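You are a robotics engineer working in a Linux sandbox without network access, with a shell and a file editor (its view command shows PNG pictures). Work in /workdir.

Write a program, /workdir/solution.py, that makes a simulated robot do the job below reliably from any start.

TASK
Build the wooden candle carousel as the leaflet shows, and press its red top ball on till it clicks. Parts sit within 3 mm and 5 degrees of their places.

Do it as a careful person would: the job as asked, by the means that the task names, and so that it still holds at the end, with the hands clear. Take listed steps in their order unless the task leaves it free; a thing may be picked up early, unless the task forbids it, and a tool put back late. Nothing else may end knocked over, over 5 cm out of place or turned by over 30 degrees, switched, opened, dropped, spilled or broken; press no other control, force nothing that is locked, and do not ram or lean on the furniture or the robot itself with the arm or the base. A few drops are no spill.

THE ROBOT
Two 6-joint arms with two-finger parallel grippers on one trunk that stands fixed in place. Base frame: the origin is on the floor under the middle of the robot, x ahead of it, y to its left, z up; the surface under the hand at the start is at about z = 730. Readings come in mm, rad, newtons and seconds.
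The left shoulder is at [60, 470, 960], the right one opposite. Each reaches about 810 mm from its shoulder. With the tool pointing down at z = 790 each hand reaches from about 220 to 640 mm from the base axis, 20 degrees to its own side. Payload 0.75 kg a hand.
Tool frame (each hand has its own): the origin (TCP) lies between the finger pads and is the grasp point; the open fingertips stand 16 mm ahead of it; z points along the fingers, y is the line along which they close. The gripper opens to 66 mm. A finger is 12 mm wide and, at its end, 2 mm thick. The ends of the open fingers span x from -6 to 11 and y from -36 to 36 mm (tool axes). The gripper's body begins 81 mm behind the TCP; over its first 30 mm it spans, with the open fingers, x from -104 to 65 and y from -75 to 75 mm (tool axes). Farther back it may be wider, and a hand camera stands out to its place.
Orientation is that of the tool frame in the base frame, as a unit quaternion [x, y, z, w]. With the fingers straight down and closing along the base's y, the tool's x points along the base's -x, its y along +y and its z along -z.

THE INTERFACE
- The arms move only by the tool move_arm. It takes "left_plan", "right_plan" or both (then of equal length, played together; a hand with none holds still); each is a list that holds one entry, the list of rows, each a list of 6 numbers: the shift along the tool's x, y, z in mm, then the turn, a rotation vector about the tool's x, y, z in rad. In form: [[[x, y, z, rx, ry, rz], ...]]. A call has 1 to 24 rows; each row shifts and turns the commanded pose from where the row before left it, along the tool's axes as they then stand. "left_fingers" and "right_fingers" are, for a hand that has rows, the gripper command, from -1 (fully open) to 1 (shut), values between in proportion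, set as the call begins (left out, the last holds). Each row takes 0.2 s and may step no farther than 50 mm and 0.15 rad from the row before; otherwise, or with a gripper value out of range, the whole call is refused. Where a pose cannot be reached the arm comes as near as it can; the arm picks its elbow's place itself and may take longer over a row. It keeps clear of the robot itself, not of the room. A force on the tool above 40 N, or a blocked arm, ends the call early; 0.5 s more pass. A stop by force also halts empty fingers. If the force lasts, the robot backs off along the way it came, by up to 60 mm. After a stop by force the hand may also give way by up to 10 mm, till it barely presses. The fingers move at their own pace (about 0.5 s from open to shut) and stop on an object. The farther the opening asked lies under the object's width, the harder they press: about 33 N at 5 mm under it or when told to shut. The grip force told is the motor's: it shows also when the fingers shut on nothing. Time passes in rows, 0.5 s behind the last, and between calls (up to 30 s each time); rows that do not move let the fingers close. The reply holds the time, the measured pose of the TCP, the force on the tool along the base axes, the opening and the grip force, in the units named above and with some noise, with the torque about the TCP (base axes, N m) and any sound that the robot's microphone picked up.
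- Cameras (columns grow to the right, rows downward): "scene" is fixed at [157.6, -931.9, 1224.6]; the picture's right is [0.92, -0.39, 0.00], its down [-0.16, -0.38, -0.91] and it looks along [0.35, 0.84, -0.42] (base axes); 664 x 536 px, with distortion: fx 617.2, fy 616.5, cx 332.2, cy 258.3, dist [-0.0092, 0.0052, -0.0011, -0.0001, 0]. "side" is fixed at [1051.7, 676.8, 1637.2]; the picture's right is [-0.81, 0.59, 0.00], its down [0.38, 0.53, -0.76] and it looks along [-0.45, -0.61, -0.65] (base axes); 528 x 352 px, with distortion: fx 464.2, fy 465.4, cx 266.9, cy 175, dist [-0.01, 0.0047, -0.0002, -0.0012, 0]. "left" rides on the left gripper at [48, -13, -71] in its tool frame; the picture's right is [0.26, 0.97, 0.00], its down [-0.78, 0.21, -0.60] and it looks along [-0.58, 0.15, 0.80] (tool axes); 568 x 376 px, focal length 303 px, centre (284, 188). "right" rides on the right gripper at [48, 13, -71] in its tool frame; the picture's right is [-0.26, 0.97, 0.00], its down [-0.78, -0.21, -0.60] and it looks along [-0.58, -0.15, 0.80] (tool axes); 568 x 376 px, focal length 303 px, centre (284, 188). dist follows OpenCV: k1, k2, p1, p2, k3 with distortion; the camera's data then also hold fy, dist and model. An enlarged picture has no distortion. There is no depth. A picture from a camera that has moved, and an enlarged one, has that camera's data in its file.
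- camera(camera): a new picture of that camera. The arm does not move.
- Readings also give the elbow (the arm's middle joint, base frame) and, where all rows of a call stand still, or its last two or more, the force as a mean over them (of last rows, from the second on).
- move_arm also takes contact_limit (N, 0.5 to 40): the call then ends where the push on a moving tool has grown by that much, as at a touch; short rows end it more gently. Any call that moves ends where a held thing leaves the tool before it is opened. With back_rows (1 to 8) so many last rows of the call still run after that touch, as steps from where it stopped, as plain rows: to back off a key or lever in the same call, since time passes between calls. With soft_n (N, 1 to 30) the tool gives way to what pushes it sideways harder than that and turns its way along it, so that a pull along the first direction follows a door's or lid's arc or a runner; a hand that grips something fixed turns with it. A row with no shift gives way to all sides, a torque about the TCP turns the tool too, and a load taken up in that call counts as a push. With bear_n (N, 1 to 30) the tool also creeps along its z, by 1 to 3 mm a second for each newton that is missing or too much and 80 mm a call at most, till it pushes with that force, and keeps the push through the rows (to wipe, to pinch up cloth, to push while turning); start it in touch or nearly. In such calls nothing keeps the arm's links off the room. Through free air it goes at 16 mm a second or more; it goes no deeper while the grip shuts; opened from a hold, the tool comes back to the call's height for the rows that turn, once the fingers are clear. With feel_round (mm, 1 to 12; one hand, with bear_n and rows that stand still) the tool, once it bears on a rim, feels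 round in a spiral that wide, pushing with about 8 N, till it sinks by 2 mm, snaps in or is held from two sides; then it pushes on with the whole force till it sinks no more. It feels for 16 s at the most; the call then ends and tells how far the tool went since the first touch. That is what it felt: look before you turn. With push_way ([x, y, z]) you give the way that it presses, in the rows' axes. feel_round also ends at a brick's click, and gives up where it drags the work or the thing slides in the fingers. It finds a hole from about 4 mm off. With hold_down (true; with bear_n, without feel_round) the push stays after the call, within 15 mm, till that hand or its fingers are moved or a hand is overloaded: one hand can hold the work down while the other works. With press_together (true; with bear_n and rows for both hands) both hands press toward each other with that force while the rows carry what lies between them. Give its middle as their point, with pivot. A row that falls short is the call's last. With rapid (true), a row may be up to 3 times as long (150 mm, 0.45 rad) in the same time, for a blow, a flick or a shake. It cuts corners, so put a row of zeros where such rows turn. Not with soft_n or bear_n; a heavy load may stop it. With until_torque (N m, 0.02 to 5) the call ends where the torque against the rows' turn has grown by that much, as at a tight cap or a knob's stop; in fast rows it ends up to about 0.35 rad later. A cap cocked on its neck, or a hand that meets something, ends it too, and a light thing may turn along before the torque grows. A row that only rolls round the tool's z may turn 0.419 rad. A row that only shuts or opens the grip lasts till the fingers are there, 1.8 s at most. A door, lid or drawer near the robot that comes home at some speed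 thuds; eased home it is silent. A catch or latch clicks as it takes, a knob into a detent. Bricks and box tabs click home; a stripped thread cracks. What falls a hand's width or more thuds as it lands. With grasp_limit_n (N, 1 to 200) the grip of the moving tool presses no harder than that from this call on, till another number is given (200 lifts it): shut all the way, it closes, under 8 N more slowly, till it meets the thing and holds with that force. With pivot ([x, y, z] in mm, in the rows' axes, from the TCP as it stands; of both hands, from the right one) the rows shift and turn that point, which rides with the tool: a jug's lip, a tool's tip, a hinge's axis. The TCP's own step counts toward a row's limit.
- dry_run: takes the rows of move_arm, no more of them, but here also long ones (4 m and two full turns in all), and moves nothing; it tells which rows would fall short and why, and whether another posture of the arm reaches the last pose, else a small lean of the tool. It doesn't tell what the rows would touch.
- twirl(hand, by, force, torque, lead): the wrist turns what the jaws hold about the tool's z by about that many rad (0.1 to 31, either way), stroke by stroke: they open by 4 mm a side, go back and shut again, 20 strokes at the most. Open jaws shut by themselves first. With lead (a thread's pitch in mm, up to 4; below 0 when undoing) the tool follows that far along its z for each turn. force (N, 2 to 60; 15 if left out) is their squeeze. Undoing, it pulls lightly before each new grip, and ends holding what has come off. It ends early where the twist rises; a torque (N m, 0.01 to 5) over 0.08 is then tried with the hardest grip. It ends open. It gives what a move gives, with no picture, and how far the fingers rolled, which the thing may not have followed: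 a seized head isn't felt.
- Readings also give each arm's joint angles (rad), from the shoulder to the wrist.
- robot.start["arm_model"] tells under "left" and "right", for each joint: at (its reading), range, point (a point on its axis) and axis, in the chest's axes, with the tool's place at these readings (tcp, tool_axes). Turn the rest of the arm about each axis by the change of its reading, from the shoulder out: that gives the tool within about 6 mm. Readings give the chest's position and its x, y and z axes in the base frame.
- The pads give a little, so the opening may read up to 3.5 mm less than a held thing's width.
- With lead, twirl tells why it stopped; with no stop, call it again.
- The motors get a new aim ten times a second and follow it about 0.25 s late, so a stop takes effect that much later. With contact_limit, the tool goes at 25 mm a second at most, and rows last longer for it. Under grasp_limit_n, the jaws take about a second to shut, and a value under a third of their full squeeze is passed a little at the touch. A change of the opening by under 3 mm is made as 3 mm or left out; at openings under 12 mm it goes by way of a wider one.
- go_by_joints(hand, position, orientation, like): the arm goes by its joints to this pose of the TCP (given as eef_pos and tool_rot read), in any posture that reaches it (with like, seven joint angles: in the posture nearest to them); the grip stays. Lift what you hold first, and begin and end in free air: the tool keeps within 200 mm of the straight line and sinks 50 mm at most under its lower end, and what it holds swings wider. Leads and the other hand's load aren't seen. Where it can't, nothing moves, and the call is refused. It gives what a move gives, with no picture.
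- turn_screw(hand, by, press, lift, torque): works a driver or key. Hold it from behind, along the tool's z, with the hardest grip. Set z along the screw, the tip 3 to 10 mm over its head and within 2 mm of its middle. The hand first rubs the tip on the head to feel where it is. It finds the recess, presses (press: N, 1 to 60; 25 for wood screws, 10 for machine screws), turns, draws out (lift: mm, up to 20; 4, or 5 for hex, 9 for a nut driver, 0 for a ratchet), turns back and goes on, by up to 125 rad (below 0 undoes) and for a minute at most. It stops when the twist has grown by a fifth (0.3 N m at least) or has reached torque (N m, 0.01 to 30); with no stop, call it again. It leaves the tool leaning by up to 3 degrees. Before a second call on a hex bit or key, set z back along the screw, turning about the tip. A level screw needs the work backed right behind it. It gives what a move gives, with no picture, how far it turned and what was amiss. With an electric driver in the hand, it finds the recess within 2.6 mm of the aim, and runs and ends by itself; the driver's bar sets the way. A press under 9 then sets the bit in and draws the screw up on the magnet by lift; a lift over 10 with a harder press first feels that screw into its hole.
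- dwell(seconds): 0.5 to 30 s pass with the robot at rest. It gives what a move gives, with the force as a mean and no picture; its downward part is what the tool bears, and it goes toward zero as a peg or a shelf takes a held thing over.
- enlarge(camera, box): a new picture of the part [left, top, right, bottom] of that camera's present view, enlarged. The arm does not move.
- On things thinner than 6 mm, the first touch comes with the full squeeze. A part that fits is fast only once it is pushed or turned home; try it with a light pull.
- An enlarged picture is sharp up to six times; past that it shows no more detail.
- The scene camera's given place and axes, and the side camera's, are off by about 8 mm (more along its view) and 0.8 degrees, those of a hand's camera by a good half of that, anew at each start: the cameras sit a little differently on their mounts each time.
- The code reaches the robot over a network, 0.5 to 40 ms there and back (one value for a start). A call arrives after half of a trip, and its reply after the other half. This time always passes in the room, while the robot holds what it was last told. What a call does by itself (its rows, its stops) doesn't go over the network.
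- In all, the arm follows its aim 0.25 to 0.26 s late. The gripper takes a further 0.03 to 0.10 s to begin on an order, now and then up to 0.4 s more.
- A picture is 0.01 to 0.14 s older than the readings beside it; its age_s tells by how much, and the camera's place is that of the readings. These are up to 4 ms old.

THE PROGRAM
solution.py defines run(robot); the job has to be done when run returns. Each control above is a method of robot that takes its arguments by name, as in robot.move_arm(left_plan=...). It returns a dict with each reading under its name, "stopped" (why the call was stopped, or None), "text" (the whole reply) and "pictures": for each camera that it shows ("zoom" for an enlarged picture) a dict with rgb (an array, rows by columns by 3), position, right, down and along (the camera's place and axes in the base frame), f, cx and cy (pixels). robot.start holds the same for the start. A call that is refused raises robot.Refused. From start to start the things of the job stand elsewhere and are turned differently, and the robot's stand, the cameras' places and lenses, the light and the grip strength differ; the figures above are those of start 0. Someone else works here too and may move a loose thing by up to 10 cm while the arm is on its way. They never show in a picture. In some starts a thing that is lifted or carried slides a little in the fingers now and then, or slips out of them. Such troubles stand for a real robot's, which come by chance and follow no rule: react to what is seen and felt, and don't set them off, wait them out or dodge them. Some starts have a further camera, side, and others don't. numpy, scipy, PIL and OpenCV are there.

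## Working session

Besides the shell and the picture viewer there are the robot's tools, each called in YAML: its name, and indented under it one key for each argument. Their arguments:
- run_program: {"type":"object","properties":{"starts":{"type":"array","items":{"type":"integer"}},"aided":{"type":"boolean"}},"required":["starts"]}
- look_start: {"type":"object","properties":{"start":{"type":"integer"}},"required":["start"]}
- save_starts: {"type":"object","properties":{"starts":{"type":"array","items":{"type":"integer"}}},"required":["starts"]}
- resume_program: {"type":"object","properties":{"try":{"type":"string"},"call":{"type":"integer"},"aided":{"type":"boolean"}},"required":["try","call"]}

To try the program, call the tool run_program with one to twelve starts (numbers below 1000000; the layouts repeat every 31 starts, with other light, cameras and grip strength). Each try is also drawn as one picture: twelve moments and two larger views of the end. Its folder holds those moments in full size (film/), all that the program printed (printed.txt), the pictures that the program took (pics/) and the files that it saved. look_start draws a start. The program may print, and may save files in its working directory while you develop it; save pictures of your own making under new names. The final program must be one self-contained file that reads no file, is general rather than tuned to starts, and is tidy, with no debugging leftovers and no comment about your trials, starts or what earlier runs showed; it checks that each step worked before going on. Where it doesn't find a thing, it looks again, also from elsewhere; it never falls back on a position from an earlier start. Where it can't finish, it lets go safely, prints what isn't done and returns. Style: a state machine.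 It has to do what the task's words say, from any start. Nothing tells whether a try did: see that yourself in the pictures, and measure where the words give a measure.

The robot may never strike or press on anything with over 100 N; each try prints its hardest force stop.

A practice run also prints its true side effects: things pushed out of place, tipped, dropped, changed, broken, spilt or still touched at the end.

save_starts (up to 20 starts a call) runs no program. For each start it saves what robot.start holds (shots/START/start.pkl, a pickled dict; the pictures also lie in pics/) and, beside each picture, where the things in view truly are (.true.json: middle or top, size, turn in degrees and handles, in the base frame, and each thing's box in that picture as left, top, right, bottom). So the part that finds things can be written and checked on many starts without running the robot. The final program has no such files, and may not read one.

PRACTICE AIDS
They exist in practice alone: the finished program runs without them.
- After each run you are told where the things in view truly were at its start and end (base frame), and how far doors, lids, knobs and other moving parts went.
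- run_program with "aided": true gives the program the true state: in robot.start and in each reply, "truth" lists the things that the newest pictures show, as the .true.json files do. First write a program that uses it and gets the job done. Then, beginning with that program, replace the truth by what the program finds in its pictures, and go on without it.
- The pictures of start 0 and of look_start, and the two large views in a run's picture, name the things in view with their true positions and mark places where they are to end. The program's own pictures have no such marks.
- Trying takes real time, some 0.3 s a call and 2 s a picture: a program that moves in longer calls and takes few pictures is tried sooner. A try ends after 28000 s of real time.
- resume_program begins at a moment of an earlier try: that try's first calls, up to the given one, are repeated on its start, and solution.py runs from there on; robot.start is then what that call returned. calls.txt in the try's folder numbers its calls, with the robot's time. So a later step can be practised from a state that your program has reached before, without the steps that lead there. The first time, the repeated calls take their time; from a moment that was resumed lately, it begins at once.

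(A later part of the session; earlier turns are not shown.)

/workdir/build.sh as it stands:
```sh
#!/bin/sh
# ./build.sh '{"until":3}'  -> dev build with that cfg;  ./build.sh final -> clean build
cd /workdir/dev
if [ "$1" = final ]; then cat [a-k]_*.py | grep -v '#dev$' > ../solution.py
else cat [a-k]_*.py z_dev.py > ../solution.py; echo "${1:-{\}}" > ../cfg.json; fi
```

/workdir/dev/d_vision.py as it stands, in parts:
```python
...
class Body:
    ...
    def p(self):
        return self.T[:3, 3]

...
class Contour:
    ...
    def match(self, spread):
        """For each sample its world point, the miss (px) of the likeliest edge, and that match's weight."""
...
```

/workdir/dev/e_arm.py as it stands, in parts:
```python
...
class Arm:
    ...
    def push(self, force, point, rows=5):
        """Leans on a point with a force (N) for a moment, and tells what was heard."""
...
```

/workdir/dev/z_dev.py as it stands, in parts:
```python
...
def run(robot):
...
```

run_program:
  starts: [12,3]

```text
start 12: the program ran to its end; ended at 963 s after 992 calls; force stops 0; side effects: none; picture: runs/021_start12/film.png
truly, at the start (base frame, mm): carousel base middle [435.0, -50.0, 744.0], turned -90.0 degrees; carousel turntable middle [505.0, -377.0, 829.0], turned -90.0 degrees; little fir tree middle [389.0, 340.0, 759.0], turned 76.0 degrees; turned post middle [370.0, -222.0, 811.0], turned -90.0 degrees; small red candle middle [305.0, -222.0, 773.0], turned -90.0 degrees; little fir tree middle [460.0, 102.0, 767.0], turned -90.0 degrees; turned post middle [370.0, -302.0, 811.0], turned -90.0 degrees; small red candle middle [305.0, -302.0, 773.0], turned -90.0 degrees; little fir tree middle [557.0, 87.0, 767.0], turned 58.0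 degrees; turned post middle [370.0, -382.0, 811.0], turned -90.0 degrees; small red candle middle [305.0, -382.0, 773.0], turned -90.0 degrees; three-armed top frame middle [492.0, -250.0, 751.0], turned -90.0 degrees; vane hub middle [288.0, 75.0, 747.0], turned 95.0 degrees; wooden vane middle [300.0, 260.0, 756.0], turned -90.0 degrees; wooden vane middle [346.0, 260.0, 756.0], turned -90.0 degrees; wooden vane middle [392.0, 260.0, 756.0], turned -90.0 degrees
truly, at the end (base frame, mm): carousel base middle [436.0, -51.0, 744.0], turned -90.0 degrees; carousel turntable middle [437.0, -51.0, 838.0], turned 147.0 degrees; little fir tree middle [411.0, -50.0, 795.0], turned 149.0 degrees; turned post middle [495.0, -52.0, 820.0], turned -151.0 degrees; small red candle middle [474.0, 13.0, 781.0], turned -121.0 degrees; little fir tree middle [451.0, -30.0, 795.0], turned 119.0 degrees; turned post middle [408.0, -1.0, 820.0], turned 110.0 degrees; small red candle middle [362.0, -51.0, 781.0], turned 91.0 degrees; little fir tree middle [448.0, -74.0, 795.0], turned -168.0 degrees; turned post middle [407.0, -101.0, 820.0], turned -107.0 degrees; small red candle middle [473.0, -116.0, 781.0], turned -136.0 degrees; three-armed top frame middle [451.0, -51.0, 888.0], turned -90.0 degrees; vane hub middle [436.0, -52.0, 911.0], turned 85.0 degrees; wooden vane middle [300.0, 261.0, 756.0], turned -90.0 degrees; wooden vane middle [346.0, 261.0, 756.0], turned -90.0 degrees; wooden vane middle [392.0, 261.0, 756.0], turned -90.0 degrees

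start 3: the program ran to its end; ended at 806 s after 813 calls; force stops 0; side effects: none; picture: runs/021_start3/film.png
truly, at the start (base frame, mm): carousel base middle [485.0, 0.0, 744.0], turned -90.0 degrees; carousel turntable middle [555.0, -327.0, 829.0], turned -90.0 degrees; little fir tree middle [510.0, 207.0, 767.0], turned -90.0 degrees; turned post middle [420.0, -172.0, 811.0], turned -90.0 degrees; small red candle middle [355.0, -172.0, 773.0], turned -90.0 degrees; little fir tree middle [304.0, 161.0, 759.0], turned -178.0 degrees; turned post middle [420.0, -252.0, 811.0], turned -90.0 degrees; small red candle middle [355.0, -252.0, 773.0], turned -90.0 degrees; little fir tree middle [641.0, 178.0, 750.0], turned 151.0 degrees; turned post middle [420.0, -332.0, 811.0], turned -90.0 degrees; small red candle middle [355.0, -332.0, 773.0], turned -90.0 degrees; three-armed top frame middle [542.0, -200.0, 751.0], turned -90.0 degrees; vane hub middle [370.0, 180.0, 747.0], turned -90.0 degrees; wooden vane middle [350.0, 310.0, 756.0], turned -90.0 degrees; wooden vane middle [396.0, 310.0, 756.0], turned -90.0 degrees; wooden vane middle [442.0, 310.0, 756.0], turned -90.0 degrees
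truly, at the end (base frame, mm): carousel base middle [484.0, 0.0, 744.0], turned -90.0 degrees; carousel turntable middle [484.0, 0.0, 838.0], turned -90.0 degrees; little fir tree middle [458.0, 1.0, 795.0], turned -120.0 degrees; turned post middle [542.0, 0.0, 820.0], turned -137.0 degrees; small red candle middle [522.0, 65.0, 781.0], turned -134.0 degrees; little fir tree middle [497.0, 23.0, 795.0], turned -10.0 degrees; turned post middle [455.0, 51.0, 820.0], turned 135.0 degrees; small red candle middle [521.0, -65.0, 781.0], turned -151.0 degrees; little fir tree middle [497.0, -22.0, 795.0], turned -2.0 degrees; turned post middle [455.0, -50.0, 820.0], turned -121.0 degrees; small red candle middle [409.0, 1.0, 781.0], turned 105.0 degrees; three-armed top frame middle [498.0, 1.0, 888.0], turned -90.0 degrees; vane hub middle [484.0, 0.0, 911.0], turned 154.0 degrees; wooden vane middle [350.0, 311.0, 756.0], turned -90.0 degrees; wooden vane middle [396.0, 311.0, 756.0], turned -90.0 degrees; wooden vane middle [442.0, 311.0, 756.0], turned -90.0 degrees
```

```bash
cd /workdir
cat > sm <<'E'
#!/usr/bin/env python3
# sm run...: one line per built part
import sys,re
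for r in sys.argv[1:]:
    print(r);cur=None;t0=0
    for l in open(f'/workdir/runs/{r}/log.txt'):
        m=re.match(r'\[(\d+) (\d+)s (\d+)r\] +(.*)',l)
        if not m: print('   ',l.rstrip()[:200]);continue
        c,s,rt,x=int(m[1]),int(m[2]),int(m[3]),m[4]
        if cur is None: cur=dict(c=c,plan='',seen=0,steps=0,push=[],low=1,ev=[])
        if x.startswith('plan'): p=x.split();cur['plan']+=f'{p[1]} {p[3][0]}{p[4]}({p[2]})'+(f'@{p[5]}' if float(p[5]) else '')+' '
        elif x.startswith('seen'): cur['seen']+=1
        elif x.startswith('step'): cur['steps']+=1
        elif x.startswith('push'): cur['push'].append(x.split()[1])
        elif x.startswith('look'): cur['low']=min(cur['low'],float(x.split()[2]))
        elif x.startswith('===== hand'): cur['ev'].append('HO')
        elif x.startswith(('SETBACK','said','EV','missing [\'')): cur['ev'].append(f'{c}:'+x[:110])
        elif x.startswith('built'):
            print(f" {cur['c']}-{c} {rt-t0}r {cur['plan']}seen{cur['seen']} st{cur['steps']} push{','.join(cur['push'])} low{cur['low']} {x[6:].replace(', ',' ')}",*cur['ev']);cur=None;t0=rt
    if cur and (cur['plan'] or cur['ev']): print(f" {cur['c']}-{c} {rt-t0}r {cur['plan']}seen{cur['seen']} st{cur['steps']}",*cur['ev'])
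    print(f' total {s}s {rt}r')
E
chmod +x sm; ./sm 021_start12 021_start3; grep " end " runs/021_start3/log.txt | cut -d']' -f2- 
```

```text
021_start12
 0-121 173r turntable r-15(0.19) seen5 st16 push low0.93 [0.0 -0.3 0.2 -0.1 0.0 0.6] 0.94
 121-183 90r tree l30(1.13) seen5 st11 push low0.7 [-0.1 0.1 0.0 -0.2 -0.1 1.1] 0.83
 183-264 121r tree l-45(1.22) seen8 st25 push low0.84 [-0.2 -0.1 0.2 -0.2 0.0 1.1] 0.9
 264-339 147r tree l30(3.32)@-120.0 tree l30(1.36) seen4 st8 push low0.71 [0.2 0.2 0.0 -0.2 -0.1 2.0] 0.84
 339-406 145r post r-15(0.31) seen5 st10 push low0.83 [0.5 0.1 0.2 0.4 -0.3 -0.3] 0.83
 406-475 126r post r30(0.37) seen5 st15 push low0.82 [-0.2 -0.1 0.2 0.2 -0.1 -0.6] 0.86
 475-560 108r post r30(0.47) seen7 st20 push low0.82 [0.2 0.2 0.2 0.0 0.1 -0.4] 0.88
 560-666 124r frame r-30(2.19) seen9 st25 push low0.87 [-0.0 0.4 0.2 -0.0 -0.1 0.4] 0.9
 666-724 79r candle r30(0.5) seen5 st14 push low0.84 [0.0 0.3 -0.6 0.1 0.0 0.0] 0.91
 724-793 100r candle r30(0.57) seen6 st18 push low0.56 [0.2 -0.2 -0.8 -0.2 0.0 0.0] 0.92
 793-933 216r candle l-45(3.08) seen15 st37 push low0.76 [-0.1 -0.4 -0.7 -0.1 -0.1 0.5] 0.93
 933-992 117r hub r-15(0.81) seen4 st15 push3 low0.63 [-0.3 -0.2 0.0 -0.1 0.0 -1.2] 0.88
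 total 962s 1546r
021_start3
 0-122 172r turntable r-30(0.28) seen5 st15 push low0.84 [-0.0 -0.3 0.2 -0.0 0.0 -0.3] 0.93
 122-168 65r tree l30(1.04) seen4 st7 push low0.71 [-0.1 0.3 0.0 -0.2 -0.1 -0.4] 0.87
 168-208 58r tree l45(1.54) seen3 st7 push low0.66 [-0.2 0.1 0.1 -0.1 -0.0 -1.0] 0.93
 208-278 144r tree l90(10.46) seen4 st5 push low0.76 [-0.1 -0.5 0.1 -0.2 -0.1 1.3] 0.94 HO
 278-344 122r post r-15(0.3) seen5 st8 push low0.82 [0.1 -0.1 0.1 0.4 -0.2 -0.4] 0.89
 344-407 119r post r45(0.46) seen5 st6 push low0.8 [0.0 -0.2 0.2 0.2 -0.2 -0.2] 0.92
 407-467 85r post r45(0.6) seen5 st7 push low0.8 [-0.3 -0.1 0.2 -0.1 -0.0 0.0] 0.91
 467-548 106r frame r-30(2.29) seen7 st13 push low0.88 [-0.1 0.3 0.2 -0.0 -0.1 0.0] 0.92
 548-630 112r candle r30(0.51) seen6 st22 push3 low0.81 [0.1 -0.1 -0.8 -0.0 -0.3 0.4] 0.95
 630-700 94r candle r30(0.56) seen5 st22 push3 low0.63 [-0.2 -0.8 -0.8 -0.0 0.0 0.4] 0.92
 700-749 60r candle l-45(0.99) seen4 st8 push low0.81 [0.4 0.2 -0.6 0.1 -0.3 -0.5] 0.93
 749-813 106r hub l-30(2.23) seen5 st17 push3 low0.89 [-0.0 0.1 -0.3 -0.0 -0.1 4.2] 0.95
 total 806s 1243r
 end base [493.7, 0.2, 730.0] tilt 0.0 head -0.0
 end turntable [-0.4, -0.8, 18.5] tilt 0.3 head 60.0
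 end post [57.7, -0.1, 18.7] tilt 0.1 head -45.0
 end post [-29.0, 50.0, 18.7] tilt 0.2 head -135.2
 end post [-28.9, -50.4, 18.6] tilt 0.4 head -30.4
 end frame [-0.1, 0.3, 153.1] tilt 0.1 head 0.0
 end tree [-26.4, -0.4, 36.4] tilt 0.5 head -30.5
 end hub [0.1, 0.1, 172.1] tilt 0.1 head -85.9
 end candle [37.9, 65.2, 16.4] tilt 0.3 head -45.5
 end candle [37.3, -65.7, 16.2] tilt 0.0 head -59.6
 end candle [-74.9, -0.1, 16.2] tilt 0.3 head -164.6
 end tree [12.5, 21.9, 36.2] tilt 0.4 head 164.0
 end tree [12.6, -23.8, 36.5] tilt 0.5 head -163.8
```

```bash
cd /workdir; wc -l dev/*.py; ls runs | tail -20
```

```text
   164 dev/a_geom.py
   155 dev/b_shape.py
   124 dev/c_parts.py
   289 dev/d_vision.py
   286 dev/e_arm.py
    72 dev/f_space.py
   206 dev/g_room.py
   147 dev/h_search.py
   222 dev/i_plan.py
   266 dev/j_skill.py
    93 dev/k_job.py
    52 dev/shapes_param.py
    16 dev/t1.py
    10 dev/t2.py
    32 dev/t3.py
    16 dev/t4.py
    14 dev/t5.py
    17 dev/t6.py
    38 dev/t7.py
    39 dev/t8.py
    26 dev/t9.py
    51 dev/xexp_lib.py
   126 dev/z_dev.py
  2461 total
013_start15
013_start17
013_start18
013_start19
013_start2
013_start5
013_start7
013_start8
013_start9
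014_start12
014_start3
015_start12
016_start12
017_start12
018_start12
019_start12
019_start3
020_start7
021_start12
021_start3
```

```bash
cd /workdir; cat dev/j_skill.py dev/k_job.py
```

```text
# ---------------------------------------------------------------- looking closely

class Look:
    """Pictures of a part and a spot by it from the fixed cameras and some hands, and what they tell."""

    def __init__(self, room, arms, part, spot):
        self.room, self.part, self.bodies = room, part, room.bodies()
        self.others = [body for body in self.bodies if body is not part and all(body is not arm.held for arm in room.arms)]
        radius = part.shape.radius + np.linalg.norm(part.middle - spot) / 3 + 25
        self.views, self.cameras = room.fixed_views((2 * part.middle + spot) / 3, radius, apply(part.T, part.shape.skin[::5]), [part])
        self.wide, self.hands = list(self.views), {arm: arm.camera() for arm in arms}
        for arm, prior in self.hands.items():
            wide = room.shoot(prior.body)
            hunt([wide], self.others, prior, self.bodies, 800)
            refine([wide], self.others, [prior], self.bodies, (8, 4))
            if arm.held is part:
                part.T = prior.body.T @ inv(arm.mount) @ arm.grip
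            self.views += [wide] + [room.shoot(prior.body, spot, 45)] * bool(room.framed(prior.body, spot))
            self.wide.append(wide)
            self.cameras.append(prior)

    def work_priors(self):
        """How far the built-in things may have stirred, each with what sits fast on it."""
        priors = []
        for host in self.room.built("base") + self.room.built("turntable") + self.room.built("hub"):
            riders = [p for p in self.others if p.place and p.place.host == host.name and p.name not in ROTORS]
            if host is self.room.base:
                priors.append(Prior(host, FLAT, 0.015 * UPRIGHT, riders=riders))
            elif host is not self.part:
                priors.append(Prior(host, [1, 1, 0.5], [0.01, 0.01, 0.06], host.p, riders=riders))
        return priors

    def fit(self, *priors):
        """Fits the part within the first of its priors that serves, and all else with it; tells how well it agrees."""
        part, best, work = self.part, (-1, None, None), self.work_priors()
        for prior in work[1:]:
            if agreement(self.views, prior.group, self.bodies)[0] < 0.8:
                rocked = Prior(prior.body, 1, [0.06, 0.06, 0.15], prior.about, riders=prior.group[1:])
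                hunt(self.wide, prior.group, rocked, self.bodies, 1600)
                refine(self.views, prior.group, [rocked], self.bodies, (10, 5))
        for prior in priors:
            hunt(self.wide, [part], prior, self.bodies, 1600)
            refine(self.views, [part], [prior], self.bodies, (10, 5))
            best = max(best, (agreement(self.views, [part], self.bodies)[0], part.T, prior), key=first)
            if best[0] > SURE:
                break
        _, part.T, prior = best
        refine(self.views, self.others + [part], self.cameras + self.work_priors() + [prior], self.bodies, (8, 4, 3))
        for arm, camera in self.hands.items():
            arm.sighted(camera)
        share, length = agreement(self.views, [part], self.bodies)
        looked(self, share, length)  #dev
        if share > FOUND:
            for arm in self.hands:
                if arm.held is part:
                    arm.hold.T = inv(part.T) @ arm.tool
        return share

    def fit_held(self, arm):
        """Finds the part where it now lies between the fingers."""
        tool = self.part.T @ arm.hold.T
        pad, axes = apply(tool, arm.hold.pad), tool[:3, :3]
        if self.fit(Prior(self.part, [2, 1.5, 2], [0.025, 0.06, 0.025], pad, axes),
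                    Prior(self.part, [6, 2, 6], [0.06, 0.3, 0.06], pad, axes)) < FOUND:
            raise Setback(f"the {self.part.name} is not in the {arm.hand} hand as it should be")


def watch(room, arm, spot, points, tools):
    """Takes a hand to where its camera sees the points by a spot, clear of the other at work. Tells if it could."""
    worker = room.other(arm)
    busy = np.vstack([np.c_[worker.points(q, OPEN / 2), RADII] for q in worker.solve(np.array(tools))])
    q, eyes, cost = room.viewpoints(arm, spot, [150, 200, 270], [10, 25, 40, 55])
    camera = Body(arm.hand, None, arm.tool @ arm.mount)
    if angle_between(spot - camera.p, camera.T[:3, :3] @ SIGHT) < 0.35:
        q, eyes, cost = np.vstack([q, arm.q]), np.vstack([eyes, camera.p]), np.r_[cost, -0.5]
    across = unit((eyes - spot)[:, :2]) @ unit(((tools[0] @ worker.mount)[:3, 3] - spot)[:2])
    cost += np.linalg.norm(eyes - spot, axis=1) / 200 + 0.6 * across ** 2 + 0.15 * abs(q - arm.q).max(1)
    order = np.argsort(cost)[:400]
    space = Space(room, arm)
    space.spheres = busy
    order = order[space.clearance(q[order], arm.width) > 18]
    bodies = [body for body in room.bodies() if body is not worker.held]
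    seen = {}
    for k in order:
        eye = tuple(eyes[k].round())
        if eye not in seen:
            seen[eye] = room.in_sight(eyes[k], points, busy[:len(RADII)], bodies)
        cost[k] += 4 * (1 - seen[eye])
    for k in order[np.argsort(cost[order])][:5]:
        try:
            if np.any(q[k] != arm.q):
                room.travel(arm, q[k])
            return True
        except Setback:
            continue
    return False


# ---------------------------------------------------------------- handling

def opened(hold):
    return min(hold.width + PLAY, OPEN)


def grasp(room, hold):
    """Closes a hand on a part that lies, sits or is held out, steering by the cameras."""
    arm, part, other = hold.arm, hold.part, room.other(hold.arm)
    passed = other.held is part
    room.bodies()
    room.travel(arm, arm.solve(hold.tool @ pose(-STAND_OFF * Z)), opened(hold), alone=not passed)
    look = Look(room, [arm, other] if passed else [arm], part, apply(hold.tool, hold.pad))
    if passed:
        look.fit_held(other)
    elif look.fit(Prior(part, 1.5, 0.02), Prior(part, [5, 5, 2], 0.08)) < FOUND:
        raise Setback(f"the {part.name} is no longer where it was")
    pad = apply(hold.tool, hold.pad)
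    arm.reach(hold.tool @ pose(-18 * Z), pad - 18 * hold.tool[:3, 2], 2.5)
    arm.reach(hold.tool, pad, 1.2)
    note("at grasp", miss(arm.tool, hold.tool, pad))  #dev
    arm.fingers(0, 4)
    note("width", arm.width, "of", hold.width)  #dev
    if not hold.width - 5 < arm.width < hold.width + 2.5:
        let_go(room, hold)
        raise Setback(f"the {arm.hand} hand missed the {part.name}")


def let_go(room, hold):
    """Opens a hand and draws it back from a part."""
    arm = hold.arm
    room.bodies()
    arm.hold = None
    arm.fingers(opened(hold), 3)
    arm.glide(arm.tool @ pose(-STAND_OFF * Z), 8.0)


def lift(room, hold):
    """Raises a grasped part out of where it lay, and sees how it hangs in the hand."""
    arm, part = hold.arm, hold.part
    arm.hold, part.place = hold, None
    arm.glide(shifted(arm.tool, 14 * Z), 4.0)
    arm.glide(shifted(arm.tool, (LIFT - 14) * Z), 10.0)
    room.bodies()
    Look(room, [arm], part, part.middle).fit_held(arm)


def hand_over(room, hold, posture, onward):
    """Passes a part from one hand to the other."""
    room.travel(hold.arm, posture, alone=True)
    grasp(room, onward)
    let_go(room, hold)
    onward.arm.hold = onward
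    Look(room, room.arms, hold.part, hold.part.middle).fit_held(onward.arm)


FEET = {"frame": polar(SOCKET_RING, THIRDS), "vane": np.array([[-5.0, 0, -11], [5, 0, -11]])}     # what has to find a hole


class Fitting:
    """Builds the part in a hand into a place, with the other hand looking on."""

    def __init__(self, room, arm, place, turned):
        self.room, self.arm, self.place, self.turned = room, arm, place, turned
        self.hold, self.part, self.eyes = arm.hold, arm.held, [arm]
        self.feet = FEET.get(place.kind, np.zeros((1, 3)))
        self.forces = [3, 8, 16, 26, 30]

    def target(self, height):
        """The part's pose at a height over its place, upright even while what bears it rocks."""
        seat = self.room.seat(self.place) @ pose(height * Z) @ self.turned
        return pose(seat[:3, 3], swing(seat[:3, 2], Z) @ seat[:3, :3])

    def tool(self, height):
        return self.target(height) @ self.hold.T

    def foot(self, height):
        return apply(self.target(height), self.feet.mean(0))

    def misses(self):
        self.room.bodies()
        return apply(inv(self.room.seat(self.place) @ self.turned) @ self.part.T, self.feet) - self.feet

    @property
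    def aside(self):
        return np.linalg.norm(self.misses()[:, :2], axis=1).max()

    @property
    def height(self):
        return self.misses()[:, 2].mean()

    def look(self):
        Look(self.room, self.eyes, self.part, self.foot(self.place.gates[-1])).fit_held(self.arm)
        note("  seen", miss(self.part.T, self.target(self.height), self.foot(self.height)), self.aside, self.height, "host tilt", angle_between(self.room.seat(self.place)[:3, 2], Z) / DEG)  #dev

    def step(self, height, free):
        self.arm.edge(self.tool(height), self.foot(height), free)
        note("  step", height, self.aside, self.height)  #dev

    def arrive(self):
        room, arm, top = self.room, self.arm, self.place.depth + HOVER
        room.travel(arm, arm.solve(self.tool(top)), alone=True)
        mouth = self.foot(self.place.gates[-1])
        points = mouth + np.vstack([polar(7, SIXTHS, z) for z in (2, 10, 20)])
        tools = [self.tool(self.place.depth), self.tool(top), self.tool(0), self.tool(0) @ pose(-STAND_OFF * Z)]
        if watch(room, room.other(arm), mouth, points, tools):
            self.eyes = room.arms

    def thread(self, gate):
        """Brings the part in line just over a gate; if it was seen close to that, goes on through."""
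        near = self.height < gate + 7 and self.aside < 2
        for _ in range(6):
            if self.height > gate + 5.5:
                self.step(max(self.height - 8, gate + 3), True)
        for _ in range(4):
            if self.aside > 0.7:
                self.step(np.clip(self.height, gate + 2, gate + 4), self.height > gate + 1)
        for _ in range(3):
            if near and self.aside < 1.3 and self.height > gate - 3:
                self.step(min(self.height - 2.5, gate - 3.5), False)

    def sink(self, enough):
        """Lowers the threaded part, and pushes it where it sticks; tells what was heard."""
        stalls = 0
        while stalls < 2 and self.height > enough and self.aside < 2.5:
            before = self.height
            self.step(max(before - 4, enough - 2), False)
            stalls += self.height > before - 0.7
        if stalls < 2 or self.part.name == "tree":
            return ""
        if not self.forces:
            raise Setback(f"the {self.part.name} sticks")
        note("push", self.forces[0])  #dev
        return self.arm.push(-self.forces.pop(0) * Z, self.foot(self.height))

    def run(self):
        self.arrive()
        enough = 2.5 if self.part.name == "tree" else 1.0
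        for _ in range(20):
            self.look()
            if self.height < enough and self.aside < 2:
                break
            gates = [gate for gate in self.place.gates if gate < self.height + 2.5]
            if gates or self.aside > 2.5:
                self.thread(max(gates, default=self.place.gates[-1]))
            else:
                self.sink(enough)
        else:
            raise Setback(f"the {self.part.name} does not go in")
        let_go(self.room, self.hold)
        self.part.place = self.place
        share = Look(self.room, self.eyes, self.part, self.part.p).fit(Prior(self.part, 1.5, 0.04), Prior(self.part, 4, 0.15))
        note("built", miss(self.part.T, self.target(0), self.part.p), share)  #dev


def turn_rotor(room, rotor, angle):
    """Turns the turntable or the hub by as much of an angle as one stroke can."""
    angle, hold = best_stroke(room, rotor, angle)
    if hold is None:
        raise Setback(f"the {rotor.name} cannot be turned")
    grasp(room, hold)
    arm, steps = hold.arm, np.outer(np.linspace(0, angle, 25)[1:], np.r_[0, 0, 0, rotor.up])
    arm.follow(arm.solve(nudged(arm.tool, steps, rotor.p)), 6.0)
    room.spin(rotor, angle)
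    let_go(room, hold)
    Look(room, [arm], rotor, rotor.middle).fit(Prior(rotor, 1.5, [0.02, 0.02, 0.1], rotor.p, riders=room.riders(rotor)))


# ---------------------------------------------------------------- the job

OUTLOOKS = [(-20, 180, 0), (90, 300, 0), (-110, 300, 0), (60, 60, 0)]       # beside the base, for the left hand


class Job:
    """The state machine: each state does its step, checks it, and names the next state."""

    def __init__(self, robot):
        self.room, self.state = Room(robot), "survey"
        self.plan = None                               # what the next state is to carry out

    def run(self):
        while self.state:
            checkpoint(self)  #dev
            try:
                self.state = getattr(self, self.state)()
            except Setback as setback:
                note("SETBACK", setback)  #dev
                self.state = None

    def survey(self):
        room = self.room
        for arm in room.arms:
            room.find_mount(arm)
            arm.follow(np.linspace(arm.q, REST, 10))
        room.find_base(room.fixed[0])
        for camera in room.fixed[1:]:
            room.place_camera(camera)
        views = room.fixed_survey()
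        room.place_furniture(views)
        Search(room, views).check_holders()
        for arm, side in zip(room.arms, (1, -1)):
            for x, y, z in OUTLOOKS:
                views += room.overlook(arm, apply(room.base.T, [x, side * y, z]))
            room.travel(arm, REST, OPEN)
        missing = Search(room, views).run()
        note("missing", missing)  #dev
        return "choose"

    def choose(self):
        room = self.room
        kind = next((place.kind for place in PLACES if all(part.place is not place for part in room.parts)), None)
        if kind is None:
            return None
        loose = [part for part in room.parts if part.name == kind and not part.place]
        cost, hold, angle = Planner(room, kind, True).best_pick(loose)
        note("plan", kind, cost, hold and hold.arm.hand, hold and tilt_of(hold), angle / DEG)  #dev
        if hold is None:
            raise Setback(f"no way to take the {kind}")
        if angle:
            self.plan = room.built("turntable" if kind == "tree" else "hub")[0], angle
            return "turn"
        self.plan = hold
        return "fetch"

    def turn(self):
        turn_rotor(self.room, *self.plan)
        return "choose"

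    def fetch(self):
        grasp(self.room, self.plan)
        lift(self.room, self.plan)
        return "carry"

    def carry(self):
        room = self.room
        arm = next(arm for arm in room.arms if arm.held)
        planner = Planner(room, arm.held.name)
        cost, place, turned = planner.best_seat(arm)
        _, hold, posture, onward = planner.best_handover([(0, arm.hold)], cost)
        note("carry", cost, _, hold and tilt_of(onward))  #dev
        if hold is not None:
            self.plan = hold, posture, onward
            return "hand_over"
        if np.isinf(cost):
            raise Setback(f"no way to build the {arm.held.name} in")
        self.plan = Fitting(room, arm, place, turned)
        return "fit"

    def hand_over(self):
        hand_over(self.room, *self.plan)
        return "carry"

    def fit(self):
        self.plan.run()
        return "choose"


def run(robot):
    Job(robot).run()
```

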